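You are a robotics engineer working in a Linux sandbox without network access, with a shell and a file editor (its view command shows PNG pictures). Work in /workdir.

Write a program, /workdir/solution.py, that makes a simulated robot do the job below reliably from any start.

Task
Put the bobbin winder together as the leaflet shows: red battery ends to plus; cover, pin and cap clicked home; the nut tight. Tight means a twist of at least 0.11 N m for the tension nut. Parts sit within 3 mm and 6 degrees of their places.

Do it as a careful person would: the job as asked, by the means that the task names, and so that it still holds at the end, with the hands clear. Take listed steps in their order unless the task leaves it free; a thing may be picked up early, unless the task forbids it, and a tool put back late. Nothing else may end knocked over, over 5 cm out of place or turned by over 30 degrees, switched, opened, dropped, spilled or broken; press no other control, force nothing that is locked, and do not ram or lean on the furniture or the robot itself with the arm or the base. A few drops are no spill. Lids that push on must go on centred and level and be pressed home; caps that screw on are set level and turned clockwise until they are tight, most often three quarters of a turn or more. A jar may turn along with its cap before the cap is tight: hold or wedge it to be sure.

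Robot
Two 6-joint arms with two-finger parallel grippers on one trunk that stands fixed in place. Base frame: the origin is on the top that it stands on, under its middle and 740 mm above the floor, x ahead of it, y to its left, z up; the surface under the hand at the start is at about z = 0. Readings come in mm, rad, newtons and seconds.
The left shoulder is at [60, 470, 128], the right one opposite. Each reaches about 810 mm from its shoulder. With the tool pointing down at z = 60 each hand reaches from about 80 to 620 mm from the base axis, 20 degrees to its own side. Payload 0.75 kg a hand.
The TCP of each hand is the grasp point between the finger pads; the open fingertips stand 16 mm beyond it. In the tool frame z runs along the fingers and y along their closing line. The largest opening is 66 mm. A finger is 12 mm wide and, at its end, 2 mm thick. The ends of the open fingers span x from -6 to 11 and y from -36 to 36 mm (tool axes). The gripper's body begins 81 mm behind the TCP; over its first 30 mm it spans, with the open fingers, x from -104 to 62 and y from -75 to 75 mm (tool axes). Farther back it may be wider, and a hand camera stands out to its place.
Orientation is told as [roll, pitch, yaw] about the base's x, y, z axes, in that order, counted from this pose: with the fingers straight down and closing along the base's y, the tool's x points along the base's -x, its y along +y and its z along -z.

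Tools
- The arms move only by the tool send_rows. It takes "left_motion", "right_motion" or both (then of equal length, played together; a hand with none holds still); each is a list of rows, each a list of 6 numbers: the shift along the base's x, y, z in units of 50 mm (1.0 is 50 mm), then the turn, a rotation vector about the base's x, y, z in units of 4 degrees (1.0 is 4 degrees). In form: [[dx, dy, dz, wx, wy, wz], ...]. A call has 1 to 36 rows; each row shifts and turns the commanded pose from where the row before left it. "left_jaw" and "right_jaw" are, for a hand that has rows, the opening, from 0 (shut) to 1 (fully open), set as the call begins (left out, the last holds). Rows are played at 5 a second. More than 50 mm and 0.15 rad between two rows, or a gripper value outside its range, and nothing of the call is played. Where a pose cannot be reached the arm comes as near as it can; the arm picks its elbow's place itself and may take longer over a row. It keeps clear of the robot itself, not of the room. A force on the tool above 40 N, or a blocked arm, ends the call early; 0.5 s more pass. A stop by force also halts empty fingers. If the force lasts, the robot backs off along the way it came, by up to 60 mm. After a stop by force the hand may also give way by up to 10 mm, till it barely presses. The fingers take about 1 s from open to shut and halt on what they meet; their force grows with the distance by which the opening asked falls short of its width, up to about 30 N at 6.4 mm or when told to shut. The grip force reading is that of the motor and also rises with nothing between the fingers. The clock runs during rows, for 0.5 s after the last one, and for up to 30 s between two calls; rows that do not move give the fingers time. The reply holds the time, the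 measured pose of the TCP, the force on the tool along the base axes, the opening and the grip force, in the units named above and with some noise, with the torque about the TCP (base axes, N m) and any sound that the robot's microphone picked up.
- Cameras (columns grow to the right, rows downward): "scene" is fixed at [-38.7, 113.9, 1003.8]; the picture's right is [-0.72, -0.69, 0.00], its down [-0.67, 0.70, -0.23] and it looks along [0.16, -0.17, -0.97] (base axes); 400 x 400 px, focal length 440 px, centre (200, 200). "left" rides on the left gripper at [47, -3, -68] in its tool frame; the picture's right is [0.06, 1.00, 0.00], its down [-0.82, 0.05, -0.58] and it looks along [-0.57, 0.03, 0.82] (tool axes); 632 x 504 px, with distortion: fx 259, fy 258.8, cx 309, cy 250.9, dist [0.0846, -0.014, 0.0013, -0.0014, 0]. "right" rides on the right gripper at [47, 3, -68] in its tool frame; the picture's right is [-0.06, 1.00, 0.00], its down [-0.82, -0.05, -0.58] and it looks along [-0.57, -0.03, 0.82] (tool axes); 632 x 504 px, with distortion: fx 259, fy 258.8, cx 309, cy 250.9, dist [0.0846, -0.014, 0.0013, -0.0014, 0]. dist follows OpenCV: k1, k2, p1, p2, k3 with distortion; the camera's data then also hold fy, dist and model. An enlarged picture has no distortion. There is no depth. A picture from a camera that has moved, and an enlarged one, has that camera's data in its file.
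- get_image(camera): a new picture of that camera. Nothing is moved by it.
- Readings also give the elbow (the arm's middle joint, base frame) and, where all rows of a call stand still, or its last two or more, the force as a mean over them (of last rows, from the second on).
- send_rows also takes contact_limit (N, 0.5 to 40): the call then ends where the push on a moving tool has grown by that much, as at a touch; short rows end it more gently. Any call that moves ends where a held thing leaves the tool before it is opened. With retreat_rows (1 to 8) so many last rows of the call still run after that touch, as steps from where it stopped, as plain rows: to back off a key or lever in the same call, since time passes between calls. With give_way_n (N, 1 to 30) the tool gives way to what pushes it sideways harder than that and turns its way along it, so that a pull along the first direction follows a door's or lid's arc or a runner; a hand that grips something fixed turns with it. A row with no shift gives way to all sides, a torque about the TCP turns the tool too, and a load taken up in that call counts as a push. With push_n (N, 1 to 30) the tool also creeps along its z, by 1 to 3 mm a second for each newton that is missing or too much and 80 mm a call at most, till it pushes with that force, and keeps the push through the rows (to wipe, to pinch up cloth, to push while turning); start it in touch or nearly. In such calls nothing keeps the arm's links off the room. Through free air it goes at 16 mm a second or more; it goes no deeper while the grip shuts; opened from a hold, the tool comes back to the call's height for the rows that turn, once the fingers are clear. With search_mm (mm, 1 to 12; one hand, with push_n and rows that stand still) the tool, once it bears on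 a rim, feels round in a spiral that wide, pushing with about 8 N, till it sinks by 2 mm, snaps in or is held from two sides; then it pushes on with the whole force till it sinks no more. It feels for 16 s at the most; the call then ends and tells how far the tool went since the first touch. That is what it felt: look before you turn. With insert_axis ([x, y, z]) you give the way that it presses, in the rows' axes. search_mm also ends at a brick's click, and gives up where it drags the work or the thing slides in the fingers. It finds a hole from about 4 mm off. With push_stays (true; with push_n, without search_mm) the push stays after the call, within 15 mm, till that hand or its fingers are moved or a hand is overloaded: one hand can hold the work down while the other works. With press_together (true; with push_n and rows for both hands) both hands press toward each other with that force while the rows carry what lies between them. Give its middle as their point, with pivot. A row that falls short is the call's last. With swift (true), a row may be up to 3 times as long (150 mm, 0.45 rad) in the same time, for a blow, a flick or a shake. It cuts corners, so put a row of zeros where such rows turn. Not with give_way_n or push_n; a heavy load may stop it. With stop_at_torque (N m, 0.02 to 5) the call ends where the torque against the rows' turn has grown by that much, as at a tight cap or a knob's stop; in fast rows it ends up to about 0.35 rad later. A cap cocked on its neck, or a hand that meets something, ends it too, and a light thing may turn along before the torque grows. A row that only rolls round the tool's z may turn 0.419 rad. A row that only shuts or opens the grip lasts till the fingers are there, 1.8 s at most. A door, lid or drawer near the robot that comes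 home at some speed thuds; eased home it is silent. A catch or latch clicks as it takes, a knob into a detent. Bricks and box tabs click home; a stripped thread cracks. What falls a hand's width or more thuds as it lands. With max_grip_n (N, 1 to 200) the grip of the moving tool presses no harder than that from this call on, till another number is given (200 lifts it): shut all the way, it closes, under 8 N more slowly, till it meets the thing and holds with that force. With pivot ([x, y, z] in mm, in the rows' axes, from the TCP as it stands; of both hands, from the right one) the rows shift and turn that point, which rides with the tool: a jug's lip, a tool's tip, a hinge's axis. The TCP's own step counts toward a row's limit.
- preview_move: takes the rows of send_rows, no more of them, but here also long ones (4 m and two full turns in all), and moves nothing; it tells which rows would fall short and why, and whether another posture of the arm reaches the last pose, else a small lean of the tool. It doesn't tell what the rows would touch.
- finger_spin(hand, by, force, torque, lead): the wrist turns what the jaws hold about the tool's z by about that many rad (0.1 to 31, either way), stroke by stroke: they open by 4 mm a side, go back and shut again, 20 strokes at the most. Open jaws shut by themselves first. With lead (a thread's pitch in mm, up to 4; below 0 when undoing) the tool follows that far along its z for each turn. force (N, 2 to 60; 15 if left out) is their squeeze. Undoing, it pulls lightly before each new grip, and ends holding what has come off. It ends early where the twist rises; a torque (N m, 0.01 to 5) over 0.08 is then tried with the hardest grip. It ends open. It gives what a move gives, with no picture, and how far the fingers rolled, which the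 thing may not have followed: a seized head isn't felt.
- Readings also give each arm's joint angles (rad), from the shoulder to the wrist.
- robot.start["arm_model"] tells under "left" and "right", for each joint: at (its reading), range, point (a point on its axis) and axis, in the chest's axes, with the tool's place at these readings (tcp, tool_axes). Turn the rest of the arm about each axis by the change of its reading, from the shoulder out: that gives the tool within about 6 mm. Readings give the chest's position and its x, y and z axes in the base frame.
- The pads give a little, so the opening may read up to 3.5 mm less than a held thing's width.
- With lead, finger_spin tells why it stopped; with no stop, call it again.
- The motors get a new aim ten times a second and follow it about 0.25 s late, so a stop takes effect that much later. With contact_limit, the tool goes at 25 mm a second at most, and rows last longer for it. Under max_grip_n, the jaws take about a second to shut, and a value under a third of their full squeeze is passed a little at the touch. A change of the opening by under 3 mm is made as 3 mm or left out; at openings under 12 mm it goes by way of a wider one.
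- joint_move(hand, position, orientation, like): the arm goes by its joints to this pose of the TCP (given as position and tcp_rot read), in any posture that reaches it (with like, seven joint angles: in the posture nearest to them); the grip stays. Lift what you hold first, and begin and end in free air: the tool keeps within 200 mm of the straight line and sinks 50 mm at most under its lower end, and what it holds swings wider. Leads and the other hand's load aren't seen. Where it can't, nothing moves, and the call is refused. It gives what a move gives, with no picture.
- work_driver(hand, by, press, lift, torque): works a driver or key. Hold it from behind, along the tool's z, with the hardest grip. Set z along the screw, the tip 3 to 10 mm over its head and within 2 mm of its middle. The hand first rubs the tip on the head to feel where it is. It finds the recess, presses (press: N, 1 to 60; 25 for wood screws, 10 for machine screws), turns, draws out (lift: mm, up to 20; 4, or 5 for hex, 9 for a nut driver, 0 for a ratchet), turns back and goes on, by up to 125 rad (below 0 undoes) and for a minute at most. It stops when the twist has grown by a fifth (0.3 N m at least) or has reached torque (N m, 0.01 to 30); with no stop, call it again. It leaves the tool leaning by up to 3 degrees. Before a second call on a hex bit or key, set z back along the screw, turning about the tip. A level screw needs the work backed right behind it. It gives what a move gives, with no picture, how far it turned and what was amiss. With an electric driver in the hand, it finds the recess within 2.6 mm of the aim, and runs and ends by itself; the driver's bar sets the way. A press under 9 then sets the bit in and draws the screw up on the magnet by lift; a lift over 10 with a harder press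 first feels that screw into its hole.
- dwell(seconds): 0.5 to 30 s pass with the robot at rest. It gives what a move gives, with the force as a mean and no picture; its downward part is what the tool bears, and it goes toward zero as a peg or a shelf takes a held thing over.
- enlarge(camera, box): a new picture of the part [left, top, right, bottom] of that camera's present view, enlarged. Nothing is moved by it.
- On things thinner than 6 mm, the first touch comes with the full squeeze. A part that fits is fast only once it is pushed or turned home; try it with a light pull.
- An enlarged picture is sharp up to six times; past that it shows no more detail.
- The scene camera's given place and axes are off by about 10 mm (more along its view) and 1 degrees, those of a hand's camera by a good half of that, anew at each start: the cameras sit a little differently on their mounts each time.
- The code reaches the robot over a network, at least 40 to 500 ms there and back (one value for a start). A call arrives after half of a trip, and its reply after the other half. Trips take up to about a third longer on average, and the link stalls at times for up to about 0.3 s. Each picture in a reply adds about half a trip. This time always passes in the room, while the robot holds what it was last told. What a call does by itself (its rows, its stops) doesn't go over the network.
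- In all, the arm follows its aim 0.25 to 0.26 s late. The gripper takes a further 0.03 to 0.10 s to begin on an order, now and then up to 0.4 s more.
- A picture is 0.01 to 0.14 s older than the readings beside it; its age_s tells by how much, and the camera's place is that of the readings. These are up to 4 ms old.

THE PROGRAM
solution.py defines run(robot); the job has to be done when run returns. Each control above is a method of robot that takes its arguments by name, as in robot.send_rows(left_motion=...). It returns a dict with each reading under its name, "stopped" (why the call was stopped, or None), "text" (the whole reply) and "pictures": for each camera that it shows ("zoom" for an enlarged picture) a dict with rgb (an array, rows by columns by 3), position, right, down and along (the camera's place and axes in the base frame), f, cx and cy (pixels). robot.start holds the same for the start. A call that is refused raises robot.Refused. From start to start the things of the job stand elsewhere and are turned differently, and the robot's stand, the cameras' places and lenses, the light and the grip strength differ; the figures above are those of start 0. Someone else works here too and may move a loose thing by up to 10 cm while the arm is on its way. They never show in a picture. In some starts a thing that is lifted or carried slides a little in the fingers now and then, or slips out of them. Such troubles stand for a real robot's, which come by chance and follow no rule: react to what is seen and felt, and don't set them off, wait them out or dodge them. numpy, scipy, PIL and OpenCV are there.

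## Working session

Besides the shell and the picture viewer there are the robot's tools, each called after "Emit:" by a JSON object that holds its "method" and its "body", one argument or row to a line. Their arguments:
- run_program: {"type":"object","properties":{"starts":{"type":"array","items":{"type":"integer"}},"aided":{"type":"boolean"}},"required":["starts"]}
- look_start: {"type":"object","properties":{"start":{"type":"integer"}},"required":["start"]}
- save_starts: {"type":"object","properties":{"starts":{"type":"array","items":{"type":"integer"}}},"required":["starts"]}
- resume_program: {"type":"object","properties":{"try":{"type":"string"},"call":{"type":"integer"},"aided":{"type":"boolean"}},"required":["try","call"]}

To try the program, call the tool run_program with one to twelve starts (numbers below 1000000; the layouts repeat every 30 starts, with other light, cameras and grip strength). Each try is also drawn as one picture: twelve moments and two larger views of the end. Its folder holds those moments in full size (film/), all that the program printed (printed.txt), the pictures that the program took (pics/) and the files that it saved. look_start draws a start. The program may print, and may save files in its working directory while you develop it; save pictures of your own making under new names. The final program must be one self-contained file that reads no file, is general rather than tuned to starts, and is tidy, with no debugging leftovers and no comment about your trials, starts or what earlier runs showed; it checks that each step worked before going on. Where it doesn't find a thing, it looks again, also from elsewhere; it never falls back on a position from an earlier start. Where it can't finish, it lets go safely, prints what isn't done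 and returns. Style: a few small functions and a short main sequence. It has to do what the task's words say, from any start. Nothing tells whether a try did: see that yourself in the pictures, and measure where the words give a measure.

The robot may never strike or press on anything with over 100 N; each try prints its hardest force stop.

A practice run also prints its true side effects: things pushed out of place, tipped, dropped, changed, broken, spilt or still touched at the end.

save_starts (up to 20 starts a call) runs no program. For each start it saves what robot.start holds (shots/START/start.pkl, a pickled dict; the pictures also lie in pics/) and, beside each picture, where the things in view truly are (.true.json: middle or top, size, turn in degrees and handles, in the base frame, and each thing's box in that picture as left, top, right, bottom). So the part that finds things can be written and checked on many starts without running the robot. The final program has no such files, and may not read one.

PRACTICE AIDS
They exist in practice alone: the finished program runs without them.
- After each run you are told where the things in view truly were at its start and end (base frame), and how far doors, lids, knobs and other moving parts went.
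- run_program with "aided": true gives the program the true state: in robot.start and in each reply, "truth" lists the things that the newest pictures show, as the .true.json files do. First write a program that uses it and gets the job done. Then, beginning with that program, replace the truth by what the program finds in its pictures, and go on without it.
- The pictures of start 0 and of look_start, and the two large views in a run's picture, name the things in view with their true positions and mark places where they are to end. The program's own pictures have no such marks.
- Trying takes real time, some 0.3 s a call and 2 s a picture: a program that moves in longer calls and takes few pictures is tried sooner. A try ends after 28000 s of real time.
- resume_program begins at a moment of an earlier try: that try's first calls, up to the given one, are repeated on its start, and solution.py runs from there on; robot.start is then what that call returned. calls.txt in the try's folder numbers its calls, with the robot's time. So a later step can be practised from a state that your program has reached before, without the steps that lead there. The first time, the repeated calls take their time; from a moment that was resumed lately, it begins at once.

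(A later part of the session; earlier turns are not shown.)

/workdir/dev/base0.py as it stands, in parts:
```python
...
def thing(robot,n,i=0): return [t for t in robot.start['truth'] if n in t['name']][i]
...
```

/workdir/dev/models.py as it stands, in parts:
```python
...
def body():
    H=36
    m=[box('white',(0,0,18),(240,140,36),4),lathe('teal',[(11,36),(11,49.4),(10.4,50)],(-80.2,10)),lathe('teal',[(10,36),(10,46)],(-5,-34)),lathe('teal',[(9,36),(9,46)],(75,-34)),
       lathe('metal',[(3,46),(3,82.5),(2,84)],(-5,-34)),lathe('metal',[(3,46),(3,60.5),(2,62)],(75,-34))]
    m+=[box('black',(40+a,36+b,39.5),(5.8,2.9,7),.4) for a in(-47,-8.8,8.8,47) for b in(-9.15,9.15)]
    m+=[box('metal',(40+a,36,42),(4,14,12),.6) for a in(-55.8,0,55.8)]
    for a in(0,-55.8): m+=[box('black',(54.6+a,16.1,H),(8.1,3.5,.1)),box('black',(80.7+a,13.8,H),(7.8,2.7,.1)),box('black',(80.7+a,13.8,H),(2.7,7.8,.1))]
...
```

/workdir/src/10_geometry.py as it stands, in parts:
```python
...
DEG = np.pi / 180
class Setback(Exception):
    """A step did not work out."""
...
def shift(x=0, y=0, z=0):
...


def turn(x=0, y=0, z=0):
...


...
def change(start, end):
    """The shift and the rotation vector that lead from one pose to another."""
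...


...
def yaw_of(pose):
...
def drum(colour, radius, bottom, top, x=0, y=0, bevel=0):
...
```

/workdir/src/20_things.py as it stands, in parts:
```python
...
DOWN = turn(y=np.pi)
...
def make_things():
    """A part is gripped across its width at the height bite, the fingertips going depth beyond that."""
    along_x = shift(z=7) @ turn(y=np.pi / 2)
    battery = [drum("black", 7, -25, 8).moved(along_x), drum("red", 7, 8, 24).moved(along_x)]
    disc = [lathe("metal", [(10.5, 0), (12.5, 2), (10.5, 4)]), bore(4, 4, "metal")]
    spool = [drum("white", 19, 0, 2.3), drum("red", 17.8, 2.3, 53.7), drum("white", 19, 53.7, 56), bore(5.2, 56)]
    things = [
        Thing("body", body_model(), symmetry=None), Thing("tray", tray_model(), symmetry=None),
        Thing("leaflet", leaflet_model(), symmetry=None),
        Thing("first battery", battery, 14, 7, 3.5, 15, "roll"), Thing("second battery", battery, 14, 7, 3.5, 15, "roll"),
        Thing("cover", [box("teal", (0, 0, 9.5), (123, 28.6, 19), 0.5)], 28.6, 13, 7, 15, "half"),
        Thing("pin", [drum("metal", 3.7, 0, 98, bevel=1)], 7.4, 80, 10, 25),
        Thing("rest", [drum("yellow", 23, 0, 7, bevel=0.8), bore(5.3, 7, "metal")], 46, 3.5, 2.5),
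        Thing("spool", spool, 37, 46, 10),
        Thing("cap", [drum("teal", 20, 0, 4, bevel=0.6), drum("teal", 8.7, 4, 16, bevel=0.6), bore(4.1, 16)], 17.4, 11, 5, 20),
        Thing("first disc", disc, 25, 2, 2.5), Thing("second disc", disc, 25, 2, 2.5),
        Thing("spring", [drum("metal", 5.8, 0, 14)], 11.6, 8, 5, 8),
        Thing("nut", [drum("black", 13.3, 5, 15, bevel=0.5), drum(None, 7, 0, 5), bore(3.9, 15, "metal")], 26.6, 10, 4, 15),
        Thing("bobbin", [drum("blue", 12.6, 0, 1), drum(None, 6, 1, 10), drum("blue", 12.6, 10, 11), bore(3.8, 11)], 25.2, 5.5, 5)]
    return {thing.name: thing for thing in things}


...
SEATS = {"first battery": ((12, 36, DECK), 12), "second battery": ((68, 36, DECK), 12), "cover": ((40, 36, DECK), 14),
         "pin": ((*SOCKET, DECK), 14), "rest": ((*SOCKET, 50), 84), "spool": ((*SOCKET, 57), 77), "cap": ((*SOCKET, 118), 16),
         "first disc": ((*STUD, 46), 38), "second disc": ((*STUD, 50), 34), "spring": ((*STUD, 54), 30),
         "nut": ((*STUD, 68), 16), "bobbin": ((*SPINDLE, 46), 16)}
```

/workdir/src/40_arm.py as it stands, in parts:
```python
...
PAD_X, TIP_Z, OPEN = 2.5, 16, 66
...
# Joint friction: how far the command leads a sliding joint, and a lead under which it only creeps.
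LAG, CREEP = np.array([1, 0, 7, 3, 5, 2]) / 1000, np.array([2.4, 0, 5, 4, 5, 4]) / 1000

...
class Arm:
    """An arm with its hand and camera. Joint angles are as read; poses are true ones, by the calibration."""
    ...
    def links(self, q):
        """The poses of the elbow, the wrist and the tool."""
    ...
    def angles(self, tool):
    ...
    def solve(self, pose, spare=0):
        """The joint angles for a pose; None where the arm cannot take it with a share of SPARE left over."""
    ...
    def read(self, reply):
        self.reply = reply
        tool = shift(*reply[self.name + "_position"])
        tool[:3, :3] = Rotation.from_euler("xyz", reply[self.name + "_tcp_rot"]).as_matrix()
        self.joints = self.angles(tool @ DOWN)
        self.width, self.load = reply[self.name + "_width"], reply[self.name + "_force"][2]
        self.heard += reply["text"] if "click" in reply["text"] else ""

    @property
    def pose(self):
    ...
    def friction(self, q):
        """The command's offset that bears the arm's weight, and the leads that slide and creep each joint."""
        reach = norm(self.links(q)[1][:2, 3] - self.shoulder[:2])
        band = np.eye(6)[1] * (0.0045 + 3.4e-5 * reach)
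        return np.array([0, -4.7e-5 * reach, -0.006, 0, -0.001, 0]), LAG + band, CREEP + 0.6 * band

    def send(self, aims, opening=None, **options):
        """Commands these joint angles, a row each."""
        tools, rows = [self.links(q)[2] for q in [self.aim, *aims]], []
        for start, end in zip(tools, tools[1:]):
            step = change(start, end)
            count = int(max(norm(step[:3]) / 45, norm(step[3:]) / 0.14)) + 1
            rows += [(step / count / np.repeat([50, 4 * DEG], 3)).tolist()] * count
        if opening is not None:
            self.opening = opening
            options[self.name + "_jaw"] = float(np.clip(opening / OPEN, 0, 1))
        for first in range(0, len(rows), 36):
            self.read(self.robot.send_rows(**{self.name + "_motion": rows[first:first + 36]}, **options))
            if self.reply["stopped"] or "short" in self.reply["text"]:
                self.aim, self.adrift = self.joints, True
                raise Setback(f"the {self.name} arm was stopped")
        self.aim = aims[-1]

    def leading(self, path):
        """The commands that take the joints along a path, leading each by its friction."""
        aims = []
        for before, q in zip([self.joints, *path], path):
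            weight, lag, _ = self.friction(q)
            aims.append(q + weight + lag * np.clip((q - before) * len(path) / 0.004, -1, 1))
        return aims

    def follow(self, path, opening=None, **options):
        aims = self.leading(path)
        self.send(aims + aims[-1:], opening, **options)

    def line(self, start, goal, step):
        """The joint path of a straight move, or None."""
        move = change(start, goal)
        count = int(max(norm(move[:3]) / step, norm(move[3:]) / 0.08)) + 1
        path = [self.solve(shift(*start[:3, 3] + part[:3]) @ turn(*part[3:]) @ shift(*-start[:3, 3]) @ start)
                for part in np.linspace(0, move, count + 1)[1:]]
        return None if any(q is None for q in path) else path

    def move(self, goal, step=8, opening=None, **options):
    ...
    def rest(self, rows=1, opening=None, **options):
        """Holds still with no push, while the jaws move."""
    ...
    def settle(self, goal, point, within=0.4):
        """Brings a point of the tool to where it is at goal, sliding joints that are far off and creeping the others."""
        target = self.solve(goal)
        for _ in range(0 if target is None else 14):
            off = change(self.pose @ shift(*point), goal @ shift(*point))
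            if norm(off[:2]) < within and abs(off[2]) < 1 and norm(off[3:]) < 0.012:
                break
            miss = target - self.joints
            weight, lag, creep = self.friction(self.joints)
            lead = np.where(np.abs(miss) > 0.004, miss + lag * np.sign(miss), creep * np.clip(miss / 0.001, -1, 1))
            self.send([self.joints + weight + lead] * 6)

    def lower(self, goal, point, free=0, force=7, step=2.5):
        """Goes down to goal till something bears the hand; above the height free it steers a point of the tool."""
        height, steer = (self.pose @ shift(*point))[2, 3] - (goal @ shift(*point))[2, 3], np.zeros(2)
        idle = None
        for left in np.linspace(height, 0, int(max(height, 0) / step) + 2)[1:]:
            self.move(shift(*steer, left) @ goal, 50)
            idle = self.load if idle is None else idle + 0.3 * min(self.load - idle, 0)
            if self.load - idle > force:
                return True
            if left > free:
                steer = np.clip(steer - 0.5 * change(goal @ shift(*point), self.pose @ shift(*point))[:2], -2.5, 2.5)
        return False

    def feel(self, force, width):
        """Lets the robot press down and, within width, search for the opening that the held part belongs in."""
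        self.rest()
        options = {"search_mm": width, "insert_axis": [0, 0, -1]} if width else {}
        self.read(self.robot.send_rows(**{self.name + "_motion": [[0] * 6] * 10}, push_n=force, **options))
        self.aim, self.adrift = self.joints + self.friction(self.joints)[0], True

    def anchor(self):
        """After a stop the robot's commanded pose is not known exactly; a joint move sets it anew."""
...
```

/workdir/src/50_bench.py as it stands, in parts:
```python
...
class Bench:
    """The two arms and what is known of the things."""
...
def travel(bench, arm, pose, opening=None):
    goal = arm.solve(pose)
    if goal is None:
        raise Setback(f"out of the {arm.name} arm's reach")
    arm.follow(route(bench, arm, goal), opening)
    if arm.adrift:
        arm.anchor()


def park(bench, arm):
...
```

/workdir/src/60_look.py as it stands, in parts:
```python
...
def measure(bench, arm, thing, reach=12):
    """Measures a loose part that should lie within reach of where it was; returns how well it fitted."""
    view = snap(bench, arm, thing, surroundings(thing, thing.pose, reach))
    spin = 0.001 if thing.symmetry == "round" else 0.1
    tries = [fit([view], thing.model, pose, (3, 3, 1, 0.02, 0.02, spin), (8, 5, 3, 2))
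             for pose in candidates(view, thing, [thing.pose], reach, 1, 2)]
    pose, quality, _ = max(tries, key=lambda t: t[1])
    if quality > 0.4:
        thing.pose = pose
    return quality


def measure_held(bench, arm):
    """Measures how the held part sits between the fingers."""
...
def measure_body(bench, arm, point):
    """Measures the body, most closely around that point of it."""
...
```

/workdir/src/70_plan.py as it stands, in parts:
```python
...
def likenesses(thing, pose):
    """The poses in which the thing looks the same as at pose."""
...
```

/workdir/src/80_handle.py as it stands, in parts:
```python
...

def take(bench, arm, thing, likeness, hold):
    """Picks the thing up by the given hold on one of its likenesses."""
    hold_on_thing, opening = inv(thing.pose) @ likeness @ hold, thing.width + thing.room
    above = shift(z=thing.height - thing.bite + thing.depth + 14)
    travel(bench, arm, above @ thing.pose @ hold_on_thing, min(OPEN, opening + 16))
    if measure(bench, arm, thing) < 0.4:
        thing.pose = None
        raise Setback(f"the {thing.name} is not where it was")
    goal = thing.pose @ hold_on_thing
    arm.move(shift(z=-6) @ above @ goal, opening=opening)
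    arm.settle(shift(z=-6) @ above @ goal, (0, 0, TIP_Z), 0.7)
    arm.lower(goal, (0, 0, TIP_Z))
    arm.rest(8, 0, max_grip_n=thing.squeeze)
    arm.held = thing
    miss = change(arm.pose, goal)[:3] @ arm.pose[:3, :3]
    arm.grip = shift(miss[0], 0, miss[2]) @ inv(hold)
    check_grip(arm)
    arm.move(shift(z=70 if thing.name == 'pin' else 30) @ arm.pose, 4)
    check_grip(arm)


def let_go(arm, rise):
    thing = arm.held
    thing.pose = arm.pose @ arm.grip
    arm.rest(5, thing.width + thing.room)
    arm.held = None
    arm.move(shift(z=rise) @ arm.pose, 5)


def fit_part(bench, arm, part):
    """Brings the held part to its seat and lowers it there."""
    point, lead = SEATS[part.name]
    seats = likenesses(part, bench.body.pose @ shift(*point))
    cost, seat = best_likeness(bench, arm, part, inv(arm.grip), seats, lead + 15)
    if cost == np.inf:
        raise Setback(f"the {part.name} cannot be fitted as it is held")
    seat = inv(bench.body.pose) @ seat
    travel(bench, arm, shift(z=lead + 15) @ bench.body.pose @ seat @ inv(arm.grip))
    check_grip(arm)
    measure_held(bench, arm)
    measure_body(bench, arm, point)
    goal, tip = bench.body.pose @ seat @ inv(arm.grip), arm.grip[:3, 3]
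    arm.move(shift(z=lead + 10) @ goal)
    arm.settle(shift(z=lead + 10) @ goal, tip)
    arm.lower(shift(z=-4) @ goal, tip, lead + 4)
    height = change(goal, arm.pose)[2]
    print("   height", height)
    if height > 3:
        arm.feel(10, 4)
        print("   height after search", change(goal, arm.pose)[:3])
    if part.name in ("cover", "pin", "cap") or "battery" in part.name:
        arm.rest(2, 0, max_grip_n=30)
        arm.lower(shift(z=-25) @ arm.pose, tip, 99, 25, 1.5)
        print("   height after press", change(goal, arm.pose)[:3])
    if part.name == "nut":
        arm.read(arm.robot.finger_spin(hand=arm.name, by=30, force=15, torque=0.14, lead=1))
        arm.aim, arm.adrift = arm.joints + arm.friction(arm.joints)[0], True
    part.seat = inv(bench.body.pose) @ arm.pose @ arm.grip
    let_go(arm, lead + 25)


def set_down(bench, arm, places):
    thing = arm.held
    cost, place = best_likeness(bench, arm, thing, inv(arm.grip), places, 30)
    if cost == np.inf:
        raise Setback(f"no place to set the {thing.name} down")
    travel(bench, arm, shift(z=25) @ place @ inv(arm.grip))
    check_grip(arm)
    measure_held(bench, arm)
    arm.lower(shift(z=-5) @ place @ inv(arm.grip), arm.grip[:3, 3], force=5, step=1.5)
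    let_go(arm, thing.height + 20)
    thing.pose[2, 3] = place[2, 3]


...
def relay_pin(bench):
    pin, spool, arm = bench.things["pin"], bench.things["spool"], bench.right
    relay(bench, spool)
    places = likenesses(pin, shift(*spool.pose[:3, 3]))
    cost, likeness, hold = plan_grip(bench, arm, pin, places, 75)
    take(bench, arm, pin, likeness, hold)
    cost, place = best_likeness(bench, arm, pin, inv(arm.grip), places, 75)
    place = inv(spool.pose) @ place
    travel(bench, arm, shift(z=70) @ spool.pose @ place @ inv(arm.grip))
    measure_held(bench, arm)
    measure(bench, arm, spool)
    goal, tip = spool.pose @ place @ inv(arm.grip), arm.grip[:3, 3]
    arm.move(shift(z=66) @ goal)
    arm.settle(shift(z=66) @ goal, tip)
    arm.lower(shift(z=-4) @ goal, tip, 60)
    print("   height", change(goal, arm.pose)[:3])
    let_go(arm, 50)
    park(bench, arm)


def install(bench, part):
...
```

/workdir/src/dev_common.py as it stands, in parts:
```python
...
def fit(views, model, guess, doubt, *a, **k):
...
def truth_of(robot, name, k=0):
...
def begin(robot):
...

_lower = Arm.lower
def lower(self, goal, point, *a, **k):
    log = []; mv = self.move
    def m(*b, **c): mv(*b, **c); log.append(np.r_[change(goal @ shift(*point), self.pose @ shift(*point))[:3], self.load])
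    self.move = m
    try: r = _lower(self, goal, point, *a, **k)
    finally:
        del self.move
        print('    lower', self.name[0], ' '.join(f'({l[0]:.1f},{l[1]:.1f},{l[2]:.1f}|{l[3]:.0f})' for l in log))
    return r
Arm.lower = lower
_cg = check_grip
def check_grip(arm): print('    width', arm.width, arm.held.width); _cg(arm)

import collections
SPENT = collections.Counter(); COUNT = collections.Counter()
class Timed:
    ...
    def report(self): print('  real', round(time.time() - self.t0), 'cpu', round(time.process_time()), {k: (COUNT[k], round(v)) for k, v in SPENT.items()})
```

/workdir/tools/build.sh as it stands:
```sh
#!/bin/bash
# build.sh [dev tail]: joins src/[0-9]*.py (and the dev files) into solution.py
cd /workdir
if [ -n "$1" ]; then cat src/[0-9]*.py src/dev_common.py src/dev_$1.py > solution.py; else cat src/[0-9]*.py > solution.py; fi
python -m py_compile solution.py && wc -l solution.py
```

Emit:
{"method": "run_program", "body": {
  "starts": [17,5]
}}

```text
start 17: the program ran to its end; ended at 489 s after 234 calls; force stops 0; side effects: none; picture: runs/021_start17/film.png
truly, at the start (base frame, mm): bobbin winder body middle [267.0, 165.0, 42.0], turned -125.0 degrees; battery middle [240.0, -54.0, 15.0], turned 132.0 degrees; battery middle [185.0, -54.0, 15.0], turned 132.0 degrees; spool rest middle [366.0, -107.0, 19.0], turned -89.0 degrees; piecing thread spool middle [556.0, -239.0, 28.0], turned -170.0 degrees; tension disc middle [300.0, -43.0, 18.0], turned -89.0 degrees; tension disc middle [301.0, -93.0, 18.0], turned -89.0 degrees; large bobbin middle [302.0, -243.0, 20.0], turned -89.0 degrees; battery cover middle [212.0, -194.0, 18.0], turned -89.0 degrees; spool pin middle [367.0, -242.0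, 57.0], turned -89.0 degrees; spool cap middle [411.0, -331.0, 8.0], turned 53.0 degrees; tension nut middle [259.0, -149.0, 16.0], turned -168.0 degrees; grey parts tray middle [276.0, -143.0, 13.0], turned -89.0 degrees; bobbin winder leaflet middle [582.0, 24.0, 133.0], turned -91.0 degrees
truly, at the end (base frame, mm): bobbin winder body middle [267.0, 165.0, 42.0], turned -125.0 degrees; battery middle [240.0, -54.0, 15.0], turned 132.0 degrees; battery middle [185.0, -54.0, 15.0], turned 132.0 degrees; spool rest middle [366.0, -107.0, 19.0], turned -89.0 degrees; piecing thread spool middle [556.0, -239.0, 28.0], turned -170.0 degrees; tension disc middle [300.0, -43.0, 18.0], turned -89.0 degrees; tension disc middle [301.0, -93.0, 18.0], turned -89.0 degrees; large bobbin middle [302.0, -243.0, 20.0], turned -89.0 degrees; battery cover middle [212.0, -194.0, 18.0], turned -89.0 degrees; spool pin middle [367.0, -242.0, 57.0], turned -89.0 degrees; spool cap middle [411.0, -331.0, 8.0], turned 53.0 degrees; tension nut middle [259.0, -149.0, 16.0], turned -168.0 degrees; grey parts tray middle [276.0, -143.0, 13.0], turned -89.0 degrees; bobbin winder leaflet middle [582.0, 24.0, 133.0], turned -91.0 degrees
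270 1 6 [0.12 0.27 0.8 ] [ 0.75 -0.03  0.19] [ 1.   -0.08 -0.23] [ 1.   -0.08 -0.44] [ 0.1  0.7  0.8 -0.5 -5.5  0.2] 3.5
270 2.5 10 [ 0.33 -0.06  0.  ] [ 0.83 -0.09 -0.49] [ 0.56 -0.26 -0.47] [ 1.07 -0.42  0.64] [-1.4  1.8 -3.8 -0.3  0.  -3.3] 3.5
270 1 4 [-0.07  0.09  0.1 ] [ 0.59 -0.4  -0.71] [ 0.45 -0.41 -0.33] [ 0.7  -0.47 -0.34] [-1.2 -1.   2.1 -0.6 -6.  -1.1] 2.6
270 2.5 18 [-0.33 -0.22 -0.5 ] [ 0.87 -0.46 -0.99] [ 1.45 -0.55 -0.57] [ 1.01 -0.45 -1.26] [ -0.9  -0.9   5.1  -0.9 -11.1   3.2] 2.8
340 1 2 [ 0.01  0.12 -0.5 ] [ 0.55 -0.14 -1.21] [ 1.14 -0.3  -2.13] [ 1.18 -0.21 -1.94] [-0.6  4.9  1.   0.  -5.8  0.4] 2.7
340 2.5 18 [-0.11 -0.38 -0.9 ] [ 0.54 -0.09 -1.39] [ 0.98 -0.3  -1.47] [ 0.31 -0.32 -1.66] [-1.1 -0.9  6.7  0.3 -9.7 -2.1] 2.6
340 1 10 [-0.23 -0.01 -0.9 ] [ 0.66 -0.04 -1.31] [ 0.92  0.06 -1.63] [ 0.17 -0.37 -2.34] [ -1.2  -0.9   9.    0.3 -12.1  -2.3] 3.4
340 2.5 26 [ 0.25 -0.07 -1.  ] [ 0.4  -0.36 -2.79] [ 1.89 -0.41 -2.27] [ 0.93 -0.39 -2.36] [ -1.3   1.4   6.3   0.3 -11.7   1.7] 2.3
420 1 28 [ 0.2  -0.73 -1.2 ] [ 0.54 -0.6  -3.11] [ 1.45 -0.87 -2.83] [ 1.55 -1.06 -2.64] [-2.6  4.5  2.5  0.2 -9.2 -2.6] 2.8
420 2.5 26 [ 0.29  0.27 -0.8 ] [ 1.3   0.26 -3.29] [ 1.06 -0.18 -2.57] [ 0.75 -0.09 -2.16] [ 1.2  3.7  2.  -2.7 -5.   1.4] 2.7
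420 1 20 [ 0.21  0.01 -0.8 ] [ 0.7  -0.64 -1.71] [ 1.72 -0.5  -1.63] [ 1.12 -0.45 -2.74] [ 0.1  4.6  2.7 -2.2 -7.5  0.3] 1.1
420 2.5 14 [-0.28 -0.19 -0.9 ] [ 0.84 -0.46 -2.59] [ 0.4  -0.3  -2.87] [ 1.28 -0.44 -2.56] [ 0.3  4.   2.9 -2.6 -8.4  2.5] 2.4
500 1 28 [ 0.63 -0.34 -3.  ] [ 0.25 -0.71 -2.41] [-0.46 -0.67 -3.43] [-0.85 -0.41 -2.44] [ -0.1  -9.7  24.4  -1.8 -19.7   3.8] 3.7
500 2.5 28 [-0.74 -0.32 -6.1 ] [-0.75 -0.21 -2.39] [ 0.02 -0.08 -1.97] [-0.54 -0.22 -3.06] [ -0.5  -7.7  23.    0.2 -19.4  -0.5] 2.8
500 1 29 [-0.38 -0.29 -5.2 ] [-0.66 -0.26 -3.11] [-1.69 -0.24 -3.43] [-1.73 -0.11 -4.04] [ -0.3 -14.   36.9   0.2 -27.9  -0.3] 2.4
500 2.5 28 [-0.51 -0.33 -9.1 ] [-1.48  0.19 -4.39] [-1.47 -0.26 -2.77] [-1.44  0.05 -3.26] [  0.  -10.9  29.    0.1 -21.1   0.1] 1.6
  real 449 cpu 2 {'send_rows': (232, 445), 'joint_move': (2, 3)}
489.1

start 5: the program ran to its end; ended at 513 s after 265 calls; force stops 0; side effects: none; picture: runs/021_start5/film.png
truly, at the start (base frame, mm): bobbin winder body middle [305.0, 211.0, 42.0], turned -90.0 degrees; battery middle [275.0, -47.0, 15.0], turned 144.0 degrees; battery middle [221.0, -36.0, 15.0], turned 144.0 degrees; spool rest middle [387.0, -125.0, 19.0], turned -101.0 degrees; piecing thread spool middle [373.0, -194.0, 36.0], turned -101.0 degrees; tension disc middle [336.0, -48.0, 18.0], turned -101.0 degrees; tension disc middle [326.0, -98.0, 18.0], turned -101.0 degrees; tension spring middle [257.0, -172.0, 15.0], turned 110.0 degrees; large bobbin middle [297.0, -245.0, 20.0], turned -101.0 degrees; battery cover middle [218.0, -178.0, 18.0], turned -101.0 degrees; spool pin middle [360.0, -257.0, 57.0], turned -101.0 degrees; spool cap middle [423.0, -7.0, 14.0], turned -128.0 degrees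; tension nut middle [307.0, -196.0, 16.0], turned -101.0 degrees; grey parts tray middle [292.0, -142.0, 13.0], turned -101.0 degrees; bobbin winder leaflet middle [580.0, 75.0, 133.0], turned -90.0 degrees
truly, at the end (base frame, mm): bobbin winder body middle [305.0, 211.0, 42.0], turned -90.0 degrees; battery middle [275.0, -47.0, 15.0], turned 144.0 degrees; battery middle [221.0, -36.0, 15.0], turned 144.0 degrees; spool rest middle [387.0, -125.0, 19.0], turned -101.0 degrees; piecing thread spool middle [373.0, -194.0, 36.0], turned -101.0 degrees; tension disc middle [336.0, -48.0, 18.0], turned -101.0 degrees; tension disc middle [326.0, -98.0, 18.0], turned -101.0 degrees; tension spring middle [257.0, -172.0, 15.0], turned 110.0 degrees; large bobbin middle [297.0, -245.0, 20.0], turned -101.0 degrees; battery cover middle [218.0, -178.0, 18.0], turned -101.0 degrees; spool pin middle [360.0, -257.0, 57.0], turned -101.0 degrees; spool cap middle [423.0, -7.0, 14.0], turned -128.0 degrees; tension nut middle [307.0, -196.0, 16.0], turned -101.0 degrees; grey parts tray middle [292.0, -142.0, 13.0], turned -101.0 degrees; bobbin winder leaflet middle [580.0, 75.0, 133.0], turned -90.0 degrees
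270 1 8 [ 0.33 -0.2   0.6 ] [ 0.03  0.17 -0.31] [ 0.18  0.04 -0.43] [ 0.28  0.48 -0.54] [-0.1  3.2 -1.1  2.4  0.6 -0.5] 2.4
270 2.5 0 [ 0.16 -0.04 -0.5 ] [ 0.02  0.16 -1.09] [ 0.07 -0.13 -0.57] [ 0.36 -0.24 -0.16] [-1.9  2.6 -1.9  1.3  1.1 -2.1] 2.1
270 1 26 [ 0.18  0.07 -0.1 ] [ 0.3  -0.31 -1.01] [ 0.08 -0.39 -1.73] [ 0.17 -0.46 -1.64] [-3.5  2.8  3.   2.3 -4.1 -5.9] 2.4
270 2.5 8 [ 0.03 -0.21 -0.5 ] [ 0.33 -0.62 -2.19] [ 0.32 -0.48 -1.07] [ 0.52 -0.22 -0.66] [-2.5  2.6 -0.2  2.1 -1.7 -2.8] 2.2
340 1 26 [ 0.23 -0.44 -0.1 ] [ 0.1  -0.12 -1.91] [ 0.41 -0.06 -2.83] [ 0.47 -0.2  -2.24] [-1.8  4.2  2.7  1.9 -4.8 -3.1] 3.0
340 2.5 26 [ 0.52 -0.35 -0.5 ] [ 0.38 -0.19 -2.19] [-0.29 -0.2  -1.47] [ 0.43 -0.1  -1.76] [-0.2  3.7  1.7 -0.1 -3.4 -1.2] 2.1
340 1 4 [ 0.27 -0.27 -0.3 ] [ 0.27 -0.9  -2.41] [ 0.86 -1.07 -2.63] [ 0.04 -1.14 -3.84] [-3.2  4.3  8.  -0.2 -9.4 -2.2] 2.3
340 2.5 26 [ 0.41 -0.3  -0.1 ] [ 0.05 -0.15 -3.19] [ 0.42 -0.32 -2.77] [ 0.59 -0.18 -2.96] [-0.4  5.5  3.6 -0.2 -6.2 -1.4] 2.7
420 1 26 [ 0.51 -1.66  0.  ] [ 0.35 -0.65 -1.81] [ 0.56 -0.62 -3.33] [ 0.07 -0.9  -4.74] [-3.8  5.   8.9  3.3 -9.6 -7.2] 2.4
420 2.5 26 [ 0.35 -1.15 -0.8 ] [ 0.28 -1.33 -1.39] [ 0.7  -1.44 -3.47] [ 0.2  -1.21 -3.86] [-5.3  4.7  6.2  4.7 -7.1 -1.7] 2.3
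420 1 26 [ 0.79 -0.59 -0.3 ] [ 0.75 -0.82 -1.61] [ 1.08 -0.89 -2.43] [ 0.97 -1.06 -3.04] [-3.3  6.7  0.8  1.6 -4.2  0.5] 1.4
420 2.5 26 [ 0.34 -1.55 -0.5 ] [ 0.35 -1.39 -1.19] [ 0.82 -1.44 -3.27] [ 1.57 -1.44 -3.16] [-4.7  7.5  0.1  2.6 -6.  -6. ] 1.5
500 1 26 [ 0.2  -1.59 -0.5 ] [-0.41 -1.6  -4.01] [-0.35 -1.6  -2.53] [-0.91 -1.66 -4.24] [ -4.1  -3.4  19.9   1.9 -14.4  -1. ] 2.4
500 2.5 26 [-0.54 -1.81 -3.5 ] [-1.05 -1.11 -4.69] [ 0.16 -1.31 -2.97] [-0.28 -1.2  -3.86] [ -3.2  -1.7  15.7   2.  -12.9  -1.1] 2.5
500 1 26 [-0.29 -1.56 -4.1 ] [-1.37 -0.94 -4.21] [-1.73 -0.97 -3.93] [-2.51 -1.18 -4.74] [ -2.4 -14.8  40.5   0.1 -27.7  -0.4] 2.2
500 2.5 26 [-0.88 -0.68 -7.8 ] [-2.26 -0.89 -3.49] [-1.88 -0.78 -4.27] [-1.83 -0.69 -3.76] [ -1.4  -7.9  25.7  -0.1 -15.8   0.6] 2.9
  real 491 cpu 3 {'send_rows': (263, 487), 'joint_move': (2, 2)}
513.1
```

```bash
cd /workdir; cat runs/021_start17/printed.txt runs/021_start5/printed.txt
```

```text
270 1 6 [0.12 0.27 0.8 ] [ 0.75 -0.03  0.19] [ 1.   -0.08 -0.23] [ 1.   -0.08 -0.44] [ 0.1  0.7  0.8 -0.5 -5.5  0.2] 3.5
270 2.5 10 [ 0.33 -0.06  0.  ] [ 0.83 -0.09 -0.49] [ 0.56 -0.26 -0.47] [ 1.07 -0.42  0.64] [-1.4  1.8 -3.8 -0.3  0.  -3.3] 3.5
270 1 4 [-0.07  0.09  0.1 ] [ 0.59 -0.4  -0.71] [ 0.45 -0.41 -0.33] [ 0.7  -0.47 -0.34] [-1.2 -1.   2.1 -0.6 -6.  -1.1] 2.6
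270 2.5 18 [-0.33 -0.22 -0.5 ] [ 0.87 -0.46 -0.99] [ 1.45 -0.55 -0.57] [ 1.01 -0.45 -1.26] [ -0.9  -0.9   5.1  -0.9 -11.1   3.2] 2.8
340 1 2 [ 0.01  0.12 -0.5 ] [ 0.55 -0.14 -1.21] [ 1.14 -0.3  -2.13] [ 1.18 -0.21 -1.94] [-0.6  4.9  1.   0.  -5.8  0.4] 2.7
340 2.5 18 [-0.11 -0.38 -0.9 ] [ 0.54 -0.09 -1.39] [ 0.98 -0.3  -1.47] [ 0.31 -0.32 -1.66] [-1.1 -0.9  6.7  0.3 -9.7 -2.1] 2.6
340 1 10 [-0.23 -0.01 -0.9 ] [ 0.66 -0.04 -1.31] [ 0.92  0.06 -1.63] [ 0.17 -0.37 -2.34] [ -1.2  -0.9   9.    0.3 -12.1  -2.3] 3.4
340 2.5 26 [ 0.25 -0.07 -1.  ] [ 0.4  -0.36 -2.79] [ 1.89 -0.41 -2.27] [ 0.93 -0.39 -2.36] [ -1.3   1.4   6.3   0.3 -11.7   1.7] 2.3
420 1 28 [ 0.2  -0.73 -1.2 ] [ 0.54 -0.6  -3.11] [ 1.45 -0.87 -2.83] [ 1.55 -1.06 -2.64] [-2.6  4.5  2.5  0.2 -9.2 -2.6] 2.8
420 2.5 26 [ 0.29  0.27 -0.8 ] [ 1.3   0.26 -3.29] [ 1.06 -0.18 -2.57] [ 0.75 -0.09 -2.16] [ 1.2  3.7  2.  -2.7 -5.   1.4] 2.7
420 1 20 [ 0.21  0.01 -0.8 ] [ 0.7  -0.64 -1.71] [ 1.72 -0.5  -1.63] [ 1.12 -0.45 -2.74] [ 0.1  4.6  2.7 -2.2 -7.5  0.3] 1.1
420 2.5 14 [-0.28 -0.19 -0.9 ] [ 0.84 -0.46 -2.59] [ 0.4  -0.3  -2.87] [ 1.28 -0.44 -2.56] [ 0.3  4.   2.9 -2.6 -8.4  2.5] 2.4
500 1 28 [ 0.63 -0.34 -3.  ] [ 0.25 -0.71 -2.41] [-0.46 -0.67 -3.43] [-0.85 -0.41 -2.44] [ -0.1  -9.7  24.4  -1.8 -19.7   3.8] 3.7
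500 2.5 28 [-0.74 -0.32 -6.1 ] [-0.75 -0.21 -2.39] [ 0.02 -0.08 -1.97] [-0.54 -0.22 -3.06] [ -0.5  -7.7  23.    0.2 -19.4  -0.5] 2.8
500 1 29 [-0.38 -0.29 -5.2 ] [-0.66 -0.26 -3.11] [-1.69 -0.24 -3.43] [-1.73 -0.11 -4.04] [ -0.3 -14.   36.9   0.2 -27.9  -0.3] 2.4
500 2.5 28 [-0.51 -0.33 -9.1 ] [-1.48  0.19 -4.39] [-1.47 -0.26 -2.77] [-1.44  0.05 -3.26] [  0.  -10.9  29.    0.1 -21.1   0.1] 1.6
  real 449 cpu 2 {'send_rows': (232, 445), 'joint_move': (2, 3)}
489.1
270 1 8 [ 0.33 -0.2   0.6 ] [ 0.03  0.17 -0.31] [ 0.18  0.04 -0.43] [ 0.28  0.48 -0.54] [-0.1  3.2 -1.1  2.4  0.6 -0.5] 2.4
270 2.5 0 [ 0.16 -0.04 -0.5 ] [ 0.02  0.16 -1.09] [ 0.07 -0.13 -0.57] [ 0.36 -0.24 -0.16] [-1.9  2.6 -1.9  1.3  1.1 -2.1] 2.1
270 1 26 [ 0.18  0.07 -0.1 ] [ 0.3  -0.31 -1.01] [ 0.08 -0.39 -1.73] [ 0.17 -0.46 -1.64] [-3.5  2.8  3.   2.3 -4.1 -5.9] 2.4
270 2.5 8 [ 0.03 -0.21 -0.5 ] [ 0.33 -0.62 -2.19] [ 0.32 -0.48 -1.07] [ 0.52 -0.22 -0.66] [-2.5  2.6 -0.2  2.1 -1.7 -2.8] 2.2
340 1 26 [ 0.23 -0.44 -0.1 ] [ 0.1  -0.12 -1.91] [ 0.41 -0.06 -2.83] [ 0.47 -0.2  -2.24] [-1.8  4.2  2.7  1.9 -4.8 -3.1] 3.0
340 2.5 26 [ 0.52 -0.35 -0.5 ] [ 0.38 -0.19 -2.19] [-0.29 -0.2  -1.47] [ 0.43 -0.1  -1.76] [-0.2  3.7  1.7 -0.1 -3.4 -1.2] 2.1
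340 1 4 [ 0.27 -0.27 -0.3 ] [ 0.27 -0.9  -2.41] [ 0.86 -1.07 -2.63] [ 0.04 -1.14 -3.84] [-3.2  4.3  8.  -0.2 -9.4 -2.2] 2.3
340 2.5 26 [ 0.41 -0.3  -0.1 ] [ 0.05 -0.15 -3.19] [ 0.42 -0.32 -2.77] [ 0.59 -0.18 -2.96] [-0.4  5.5  3.6 -0.2 -6.2 -1.4] 2.7
420 1 26 [ 0.51 -1.66  0.  ] [ 0.35 -0.65 -1.81] [ 0.56 -0.62 -3.33] [ 0.07 -0.9  -4.74] [-3.8  5.   8.9  3.3 -9.6 -7.2] 2.4
420 2.5 26 [ 0.35 -1.15 -0.8 ] [ 0.28 -1.33 -1.39] [ 0.7  -1.44 -3.47] [ 0.2  -1.21 -3.86] [-5.3  4.7  6.2  4.7 -7.1 -1.7] 2.3
420 1 26 [ 0.79 -0.59 -0.3 ] [ 0.75 -0.82 -1.61] [ 1.08 -0.89 -2.43] [ 0.97 -1.06 -3.04] [-3.3  6.7  0.8  1.6 -4.2  0.5] 1.4
420 2.5 26 [ 0.34 -1.55 -0.5 ] [ 0.35 -1.39 -1.19] [ 0.82 -1.44 -3.27] [ 1.57 -1.44 -3.16] [-4.7  7.5  0.1  2.6 -6.  -6. ] 1.5
500 1 26 [ 0.2  -1.59 -0.5 ] [-0.41 -1.6  -4.01] [-0.35 -1.6  -2.53] [-0.91 -1.66 -4.24] [ -4.1  -3.4  19.9   1.9 -14.4  -1. ] 2.4
500 2.5 26 [-0.54 -1.81 -3.5 ] [-1.05 -1.11 -4.69] [ 0.16 -1.31 -2.97] [-0.28 -1.2  -3.86] [ -3.2  -1.7  15.7   2.  -12.9  -1.1] 2.5
500 1 26 [-0.29 -1.56 -4.1 ] [-1.37 -0.94 -4.21] [-1.73 -0.97 -3.93] [-2.51 -1.18 -4.74] [ -2.4 -14.8  40.5   0.1 -27.7  -0.4] 2.2
500 2.5 26 [-0.88 -0.68 -7.8 ] [-2.26 -0.89 -3.49] [-1.88 -0.78 -4.27] [-1.83 -0.69 -3.76] [ -1.4  -7.9  25.7  -0.1 -15.8   0.6] 2.9
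  real 491 cpu 3 {'send_rows': (263, 487), 'joint_move': (2, 2)}
513.1
```

```bash
cd /workdir; cat > src/dev_t4.py <<'E'
def run(robot):
    robot = Timed(robot); bench = Bench(robot); arm = bench.left; park(bench, bench.right); D = []
    def show(tag):
        print(tag, ((arm.aim - arm.joints) * 1000).round(1), change(arm.links(arm.joints)[2], arm.links(arm.aim)[2])[:3] @ R, np.array(arm.reply['left_force']) @ R, np.array(arm.reply['left_wrist_torque']) @ R)
    for r, head, yaw in (500, -60, -1), (330, -55, -2):
        P = shift(60, 470, 190) @ turn(z=head * DEG) @ shift(r) @ turn(z=yaw - head * DEG) @ DOWN; R = turn(z=head * DEG)[:3, :3]
        travel(bench, arm, shift(z=40) @ P); arm.anchor(); show('anchor')
        def cycle(tag):
            for s in 1, -1:
                q = arm.solve(P); d = s * np.array([1, 1, 1, 1, 1, 1.]) * .04
                arm.send([q - d] * 2); arm.send(list(np.linspace(q - d, q, 9))); show(f'{r} {tag} {s}')
        cycle('fresh')
        rng = np.random.default_rng(0)
        for k in range(25):
            q = arm.solve(P); arm.send([q + rng.normal(0, .008, 6)] * 3)
        cycle('after 25')
        arm.anchor(); cycle('anchored')
    robot.report()
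E
tools/build.sh t4
```

```text
1106 solution.py
```

Emit:
{"method": "run_program", "body": {
  "starts": [5],
  "aided": true
}}

```text
start 5: the program ran to its end; ended at 122 s after 83 calls; force stops 0; side effects: none; picture: runs/022_start5/film.png
truly, at the start (base frame, mm): bobbin winder body middle [305.0, 211.0, 42.0], turned -90.0 degrees; battery middle [275.0, -47.0, 15.0], turned 144.0 degrees; battery middle [221.0, -36.0, 15.0], turned 144.0 degrees; spool rest middle [387.0, -125.0, 19.0], turned -101.0 degrees; piecing thread spool middle [373.0, -194.0, 36.0], turned -101.0 degrees; tension disc middle [336.0, -48.0, 18.0], turned -101.0 degrees; tension disc middle [326.0, -98.0, 18.0], turned -101.0 degrees; tension spring middle [257.0, -172.0, 15.0], turned 110.0 degrees; large bobbin middle [297.0, -245.0, 20.0], turned -101.0 degrees; battery cover middle [218.0, -178.0, 18.0], turned -101.0 degrees; spool pin middle [360.0, -257.0, 57.0], turned -101.0 degrees; spool cap middle [423.0, -7.0, 14.0], turned -128.0 degrees; tension nut middle [307.0, -196.0, 16.0], turned -101.0 degrees; grey parts tray middle [292.0, -142.0, 13.0], turned -101.0 degrees; bobbin winder leaflet middle [580.0, 75.0, 133.0], turned -90.0 degrees
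truly, at the end (base frame, mm): bobbin winder body middle [305.0, 211.0, 42.0], turned -90.0 degrees; battery middle [275.0, -47.0, 15.0], turned 144.0 degrees; battery middle [221.0, -36.0, 15.0], turned 144.0 degrees; spool rest middle [387.0, -125.0, 19.0], turned -101.0 degrees; piecing thread spool middle [373.0, -194.0, 36.0], turned -101.0 degrees; tension disc middle [336.0, -48.0, 18.0], turned -101.0 degrees; tension disc middle [326.0, -98.0, 18.0], turned -101.0 degrees; tension spring middle [257.0, -172.0, 15.0], turned 110.0 degrees; large bobbin middle [297.0, -245.0, 20.0], turned -101.0 degrees; battery cover middle [218.0, -178.0, 18.0], turned -101.0 degrees; spool pin middle [360.0, -257.0, 57.0], turned -101.0 degrees; spool cap middle [423.0, -7.0, 14.0], turned -128.0 degrees; tension nut middle [307.0, -196.0, 16.0], turned -101.0 degrees; grey parts tray middle [292.0, -142.0, 13.0], turned -101.0 degrees; bobbin winder leaflet middle [580.0, 75.0, 133.0], turned -90.0 degrees
anchor [-2.3  0.1 -8.7  1.7  2.7  1.5] [ 0.48 -0.81  2.46] [0.95 0.84 2.2 ] [-0.05  0.16 -0.02]
500 fresh 1 [ 3.4 -7.   0.4  0.1  4.6 -0.6] [-1.41  1.74  3.4 ] [ 0.52 -0.3   1.8 ] [-0.03 -0.15  0.01]
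500 fresh -1 [ -1.6 -42.8 -13.1  -6.2  -2.5   1.7] [ 0.7  -2.02 25.2 ] [3.14 0.84 0.2 ] [ 0.04  0.19 -0.01]
500 after 25 1 [ 1.8 -7.2  3.4  4.1  2.   0.3] [-1.41  1.74  2.6 ] [-0.03 -0.45  0.7 ] [-0.03 -0.18  0.06]
500 after 25 -1 [ -1.9 -43.7 -13.9  -4.1  -2.6   0.6] [ 0.85 -1.76 25.9 ] [ 3.52 -0.3  -1.2 ] [ 0.03  0.11 -0.04]
500 anchored 1 [ 1.5 -6.4  2.   2.2  0.5 -1.3] [-0.81  1.16  2.6 ] [-1.5  0.4  0.2] [-0.05 -0.17  0.02]
500 anchored -1 [ -3.2 -44.8 -15.9  -2.2  -2.5  -2.6] [ 1.14 -2.05 27.  ] [ 1.07 -0.15 -1.4 ] [-0.01  0.13  0.02]
anchor [  1.3 -31.4   0.5   1.1  -6.1   0.2] [-2.24  0.64 10.19] [ 4.59 -0.77  2.3 ] [-0.02  0.2   0.  ]
330 fresh 1 [ 3.7  0.7 -0.8  0.   5.9  3.7] [-0.94  1.24  0.  ] [-0.71  0.38  1.4 ] [-0.05 -0.1   0.04]
330 fresh -1 [  0.4 -30.  -15.6  -4.1  -3.   -1.4] [ 2.85 -0.68 14.4 ] [ 0.3  -0.09 -2.6 ] [ 0.03  0.18 -0.04]
330 after 25 1 [ 1.1  0.9 -3.1  3.3  6.4 -1.3] [-0.47  1.04  0.6 ] [-1.07 -0.48  1.8 ] [-0.04 -0.18  0.  ]
330 after 25 -1 [ -1.6 -29.  -15.1  -2.7  -2.8   1.3] [ 2.7  -1.06 13.9 ] [ 1.16 -0.44 -1.7 ] [ 0.08  0.16 -0.02]
330 anchored 1 [ 0.7 -1.4  2.2  3.3  3.5  4.2] [-1.31  0.89 -0.2 ] [0.25 0.19 1.1 ] [-0.06 -0.21  0.02]
330 anchored -1 [ -2.5 -31.6 -14.1  -2.5  -1.9  -5.5] [ 2.17 -1.3  14.5 ] [ 1.09  0.34 -2.3 ] [ 0.06  0.14 -0.01]
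  real 134 cpu 1 {'send_rows': (77, 127), 'joint_move': (6, 6)}
```

```bash
cd /workdir; python - <<'E'
s=open('src/40_arm.py').read()
old=s[s.index('    def leading('):s.index('    def line(')]
new='''    def follow(self, path, opening=None, **options):
        """Takes the joints along a path, the command leading each by its friction."""
        aims = [self.leading(q, (q - before) * len(path)) for before, q in zip([self.joints, *path], path)]
        self.send(aims + aims[-1:], opening, **options)

'''
s=s.replace(old,new)
s=s.replace('''    def send(self, aims''','''    def leading(self, q, motion):
        weight, lag, _ = self.friction(q)
        return q + weight + lag * np.clip(motion / 0.004, -1, 1)

    def send(self, aims''')
s=s.replace('np.array([1, 0, 7, 3, 5, 2]) / 1000','np.array([2, 0, 7, 3, 3.5, 1.5]) / 1000')
s=s.replace('(0.0045 + 3.4e-5 * reach)','(0.0065 + 2.5e-5 * reach)').replace('-0.006, 0, -0.001, 0])','-0.0065, 0, 0.0005, 0])')
s=s.replace('range(0 if target is None else 14)','range(0 if target is None else 8)').replace('abs(off[2]) < 1 and norm(off[3:]) < 0.012','abs(off[2]) < 2 and norm(off[3:]) < 0.015')
s=s.replace('self.send([self.joints + weight + lead] * 6)','self.send([self.joints + weight + lead] * 5)')
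old=s[s.index('    def lower('):s.index('    def feel(')]
new='''    def lower(self, goal, point, stops, free=np.inf, force=7):
        """Goes down toward goal, pausing at the heights in stops, till something bears the hand; tells if it did.

        Above the height free it steers so that a point of the tool comes straight down.
        """
        height, steer, idle = change(goal, self.pose)[2], np.zeros(2), self.load
        for stop in [stop for stop in stops if stop < height - 0.5]:
            path = self.line(shift(*steer, height) @ goal, shift(*steer, stop) @ goal, 2.01)
            if path is None:
                raise Setback(f"the {self.name} arm cannot go straight down there")
            motion = self.angles(shift(z=stop - 12) @ goal) - self.angles(shift(z=stop) @ goal)
            self.send([self.leading(q, motion) for q in path])
            height, off = stop, change(goal @ shift(*point), self.pose @ shift(*point))
            if stop > free:
                steer, idle = np.clip(steer - 0.7 * off[:2], -2.5, 2.5), self.load
            elif self.load - idle > force:
                return True
        return False

'''
s=s.replace(old,new)
s=s.replace('''        self.heard += reply["text"] if "click" in reply["text"] else ""
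''','''        self.heard += "".join(line for line in reply["text"].splitlines() if line.startswith("heard"))
''')
open('src/40_arm.py','w').write(s)

s=open('src/50_bench.py').read()
s=s.replace('''    if arm.adrift:
        arm.anchor()
''','''    arm.anchor()
''')
open('src/50_bench.py','w').write(s)

s=open('src/20_things.py').read()
s=s.replace('[drum("metal", 3.7, 0, 98, bevel=1)]','[drum("metal", 3.7, 0, 98, bevel=1.4)]')
open('src/20_things.py','w').write(s)

s=open('src/60_look.py').read()
s=s.replace('''    spin = 0.001 if thing.symmetry == "round" else 0.1
    tries = [fit([view], thing.model, pose, (3, 3, 1, 0.02, 0.02, spin), (8, 5, 3, 2))''','''    spin, tilt = 0.001 if thing.symmetry == "round" else 0.1, 0.2 if thing.name in ("cap", "nut") else 0.001
    tries = [fit([view], thing.model, pose, (3, 3, 1.2, tilt, tilt, spin), (8, 5, 3, 2))''')
open('src/60_look.py','w').write(s)

s=open('src/80_handle.py').read()
old=s[s.index('def take('):s.index('def let_go(')]
new='''def take(bench, arm, thing, likeness, hold):
    """Picks the thing up by the given hold on one of its likenesses."""
    hold_on_thing, opening = inv(thing.pose) @ likeness @ hold, thing.width + thing.room
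    clear = thing.height - thing.bite + thing.depth + 3
    travel(bench, arm, shift(z=clear + 14) @ thing.pose @ hold_on_thing, min(OPEN, opening + 16))
    if measure(bench, arm, thing) < 0.4:
        thing.pose = None
        raise Setback(f"the {thing.name} is not where it was")
    goal = thing.pose @ hold_on_thing
    arm.move(shift(z=clear + 9) @ goal, opening=opening)
    arm.settle(shift(z=clear + 9) @ goal, (0, 0, TIP_Z), 0.8)
    arm.lower(goal, (0, 0, TIP_Z), (clear + 1, 3, 0), clear)
    arm.rest(6, 0, max_grip_n=thing.squeeze)
    miss = change(arm.pose, goal)[:3] @ arm.pose[:3, :3]
    arm.held, arm.grip = thing, shift(miss[0], 0, miss[2]) @ inv(hold)
    check_grip(arm)
    arm.move(shift(z=70 if thing.name == "pin" else 30) @ arm.pose, 4)
    check_grip(arm)


def insert(bench, arm, goal, lead):
    """Lowers the held part from above the rim, which lies lead above goal; returns how far above goal it stops."""
    tip = arm.grip[:3, 3]
    arm.move(shift(z=lead + 12) @ goal)
    arm.settle(shift(z=lead + 12) @ goal, tip)
    stops = [lead + 4, lead - 1.5, lead - 4, *np.arange(lead - 7, 3, -7), 1, -1.5, -4, -7]
    arm.lower(goal, tip, stops, lead + 3)
    if change(goal, arm.pose)[2] > 3.5:
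        arm.feel(10, 4)
        print("   after search", change(goal @ shift(*tip), arm.pose @ shift(*tip))[:3])
    return change(goal, arm.pose)[2]


'''
s=s.replace(old,new)
old=s[s.index("    travel(bench, arm, shift(z=lead + 15) @ bench.body.pose @ seat"):s.index('    if part.name == "nut":')]
new='''    travel(bench, arm, shift(z=lead + 40) @ bench.body.pose @ seat @ inv(arm.grip))
    check_grip(arm)
    measure_held(bench, arm)
    arm.move(shift(z=lead + 16) @ bench.body.pose @ seat @ inv(arm.grip))
    measure_body(bench, arm, point)
    goal, tip = bench.body.pose @ seat @ inv(arm.grip), arm.grip[:3, 3]
    print("   height", insert(bench, arm, goal, lead))
    if part.name in ("cover", "pin", "cap"):
        arm.rest(5, 0, max_grip_n=200)
        arm.lower(arm.pose, tip, np.arange(-2, -25, -2), force=27)
        print("   height after press", change(goal, arm.pose)[:3], arm.reply[arm.name + "_grip_force"])
'''
s=s.replace(old,new)
s=s.replace('''    arm.lower(shift(z=-5) @ place @ inv(arm.grip), arm.grip[:3, 3], force=5, step=1.5)
''','''    arm.lower(place @ inv(arm.grip), arm.grip[:3, 3], (12, 4, *np.arange(1, -8, -1.5)), 3, 4)
''')
old=s[s.index("    travel(bench, arm, shift(z=70) @ spool.pose"):s.index('    let_go(arm, 50)')]
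new='''    travel(bench, arm, shift(z=100) @ spool.pose @ place @ inv(arm.grip))
    measure_held(bench, arm)
    arm.move(shift(z=75) @ spool.pose @ place @ inv(arm.grip))
    measure(bench, arm, spool)
    print("   height", insert(bench, arm, spool.pose @ place @ inv(arm.grip), 56))
'''
s=s.replace(old,new)
s=s.replace('''    let_go(arm, 50)
    park(bench, arm)''','''    let_go(arm, 50)
    pin.pose = spool.pose
    park(bench, arm)''')
s=s.replace('''    thing.pose[2, 3] = place[2, 3]''','''    thing.pose = shift(*thing.pose[:2, 3], place[2, 3]) @ turn(z=yaw_of(thing.pose))''')
s=s.replace('''    let_go(arm, lead + 25)''','''    let_go(arm, lead + 25)
    print("   seat", part.seat[:3, 3])''')
open('src/80_handle.py','w').write(s)

s=open('src/dev_common.py').read()
old=s[s.index('_lower = Arm.lower'):s.index('_cg = check_grip')]
new='''_lower = Arm.lower
def lower(self, goal, point, *a, **k):
    log = []; mv = self.send
    def m(*b, **c): mv(*b, **c); log.append(np.r_[change(goal @ shift(*point), self.pose @ shift(*point))[:3], self.load])
    self.send = m
    try: r = _lower(self, goal, point, *a, **k)
    finally:
        del self.send
        print('    lower', self.name[0], ' '.join(f'({l[0]:.1f},{l[1]:.1f},{l[2]:.1f}|{l[3]:.0f})' for l in log))
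    return r
Arm.lower = lower
'''
s=s.replace(old,new)
s=s.replace("def check_grip(arm): print('    width', arm.width, arm.held.width); _cg(arm)","""def check_grip(arm):
    if getattr(arm, 'lastw', None) != arm.width: print('    width', arm.width, arm.held.width, arm.reply[arm.name + '_grip_force'])
    arm.lastw = arm.width; _cg(arm)""")
s+='''
import traceback
def quiet_tail():
    print('.' * 2100)
'''
open('src/dev_common.py','w').write(s)
E
cat > src/dev_t2.py <<'E'
def run(robot):
    robot = Timed(robot); bench = begin(robot); names = list(SEATS)
    k = int(truth_of(robot, 'winder body')['centre'][0]) % 2
    for name in (names[3:7] if k else names[7:]):
        try: install(bench, bench.things[name])
        except Exception:
            traceback.print_exc(file=sys.stdout); break
        robot.report()
    park(bench, bench.left)
E
tools/build.sh t2
```

```text
1110 solution.py
```

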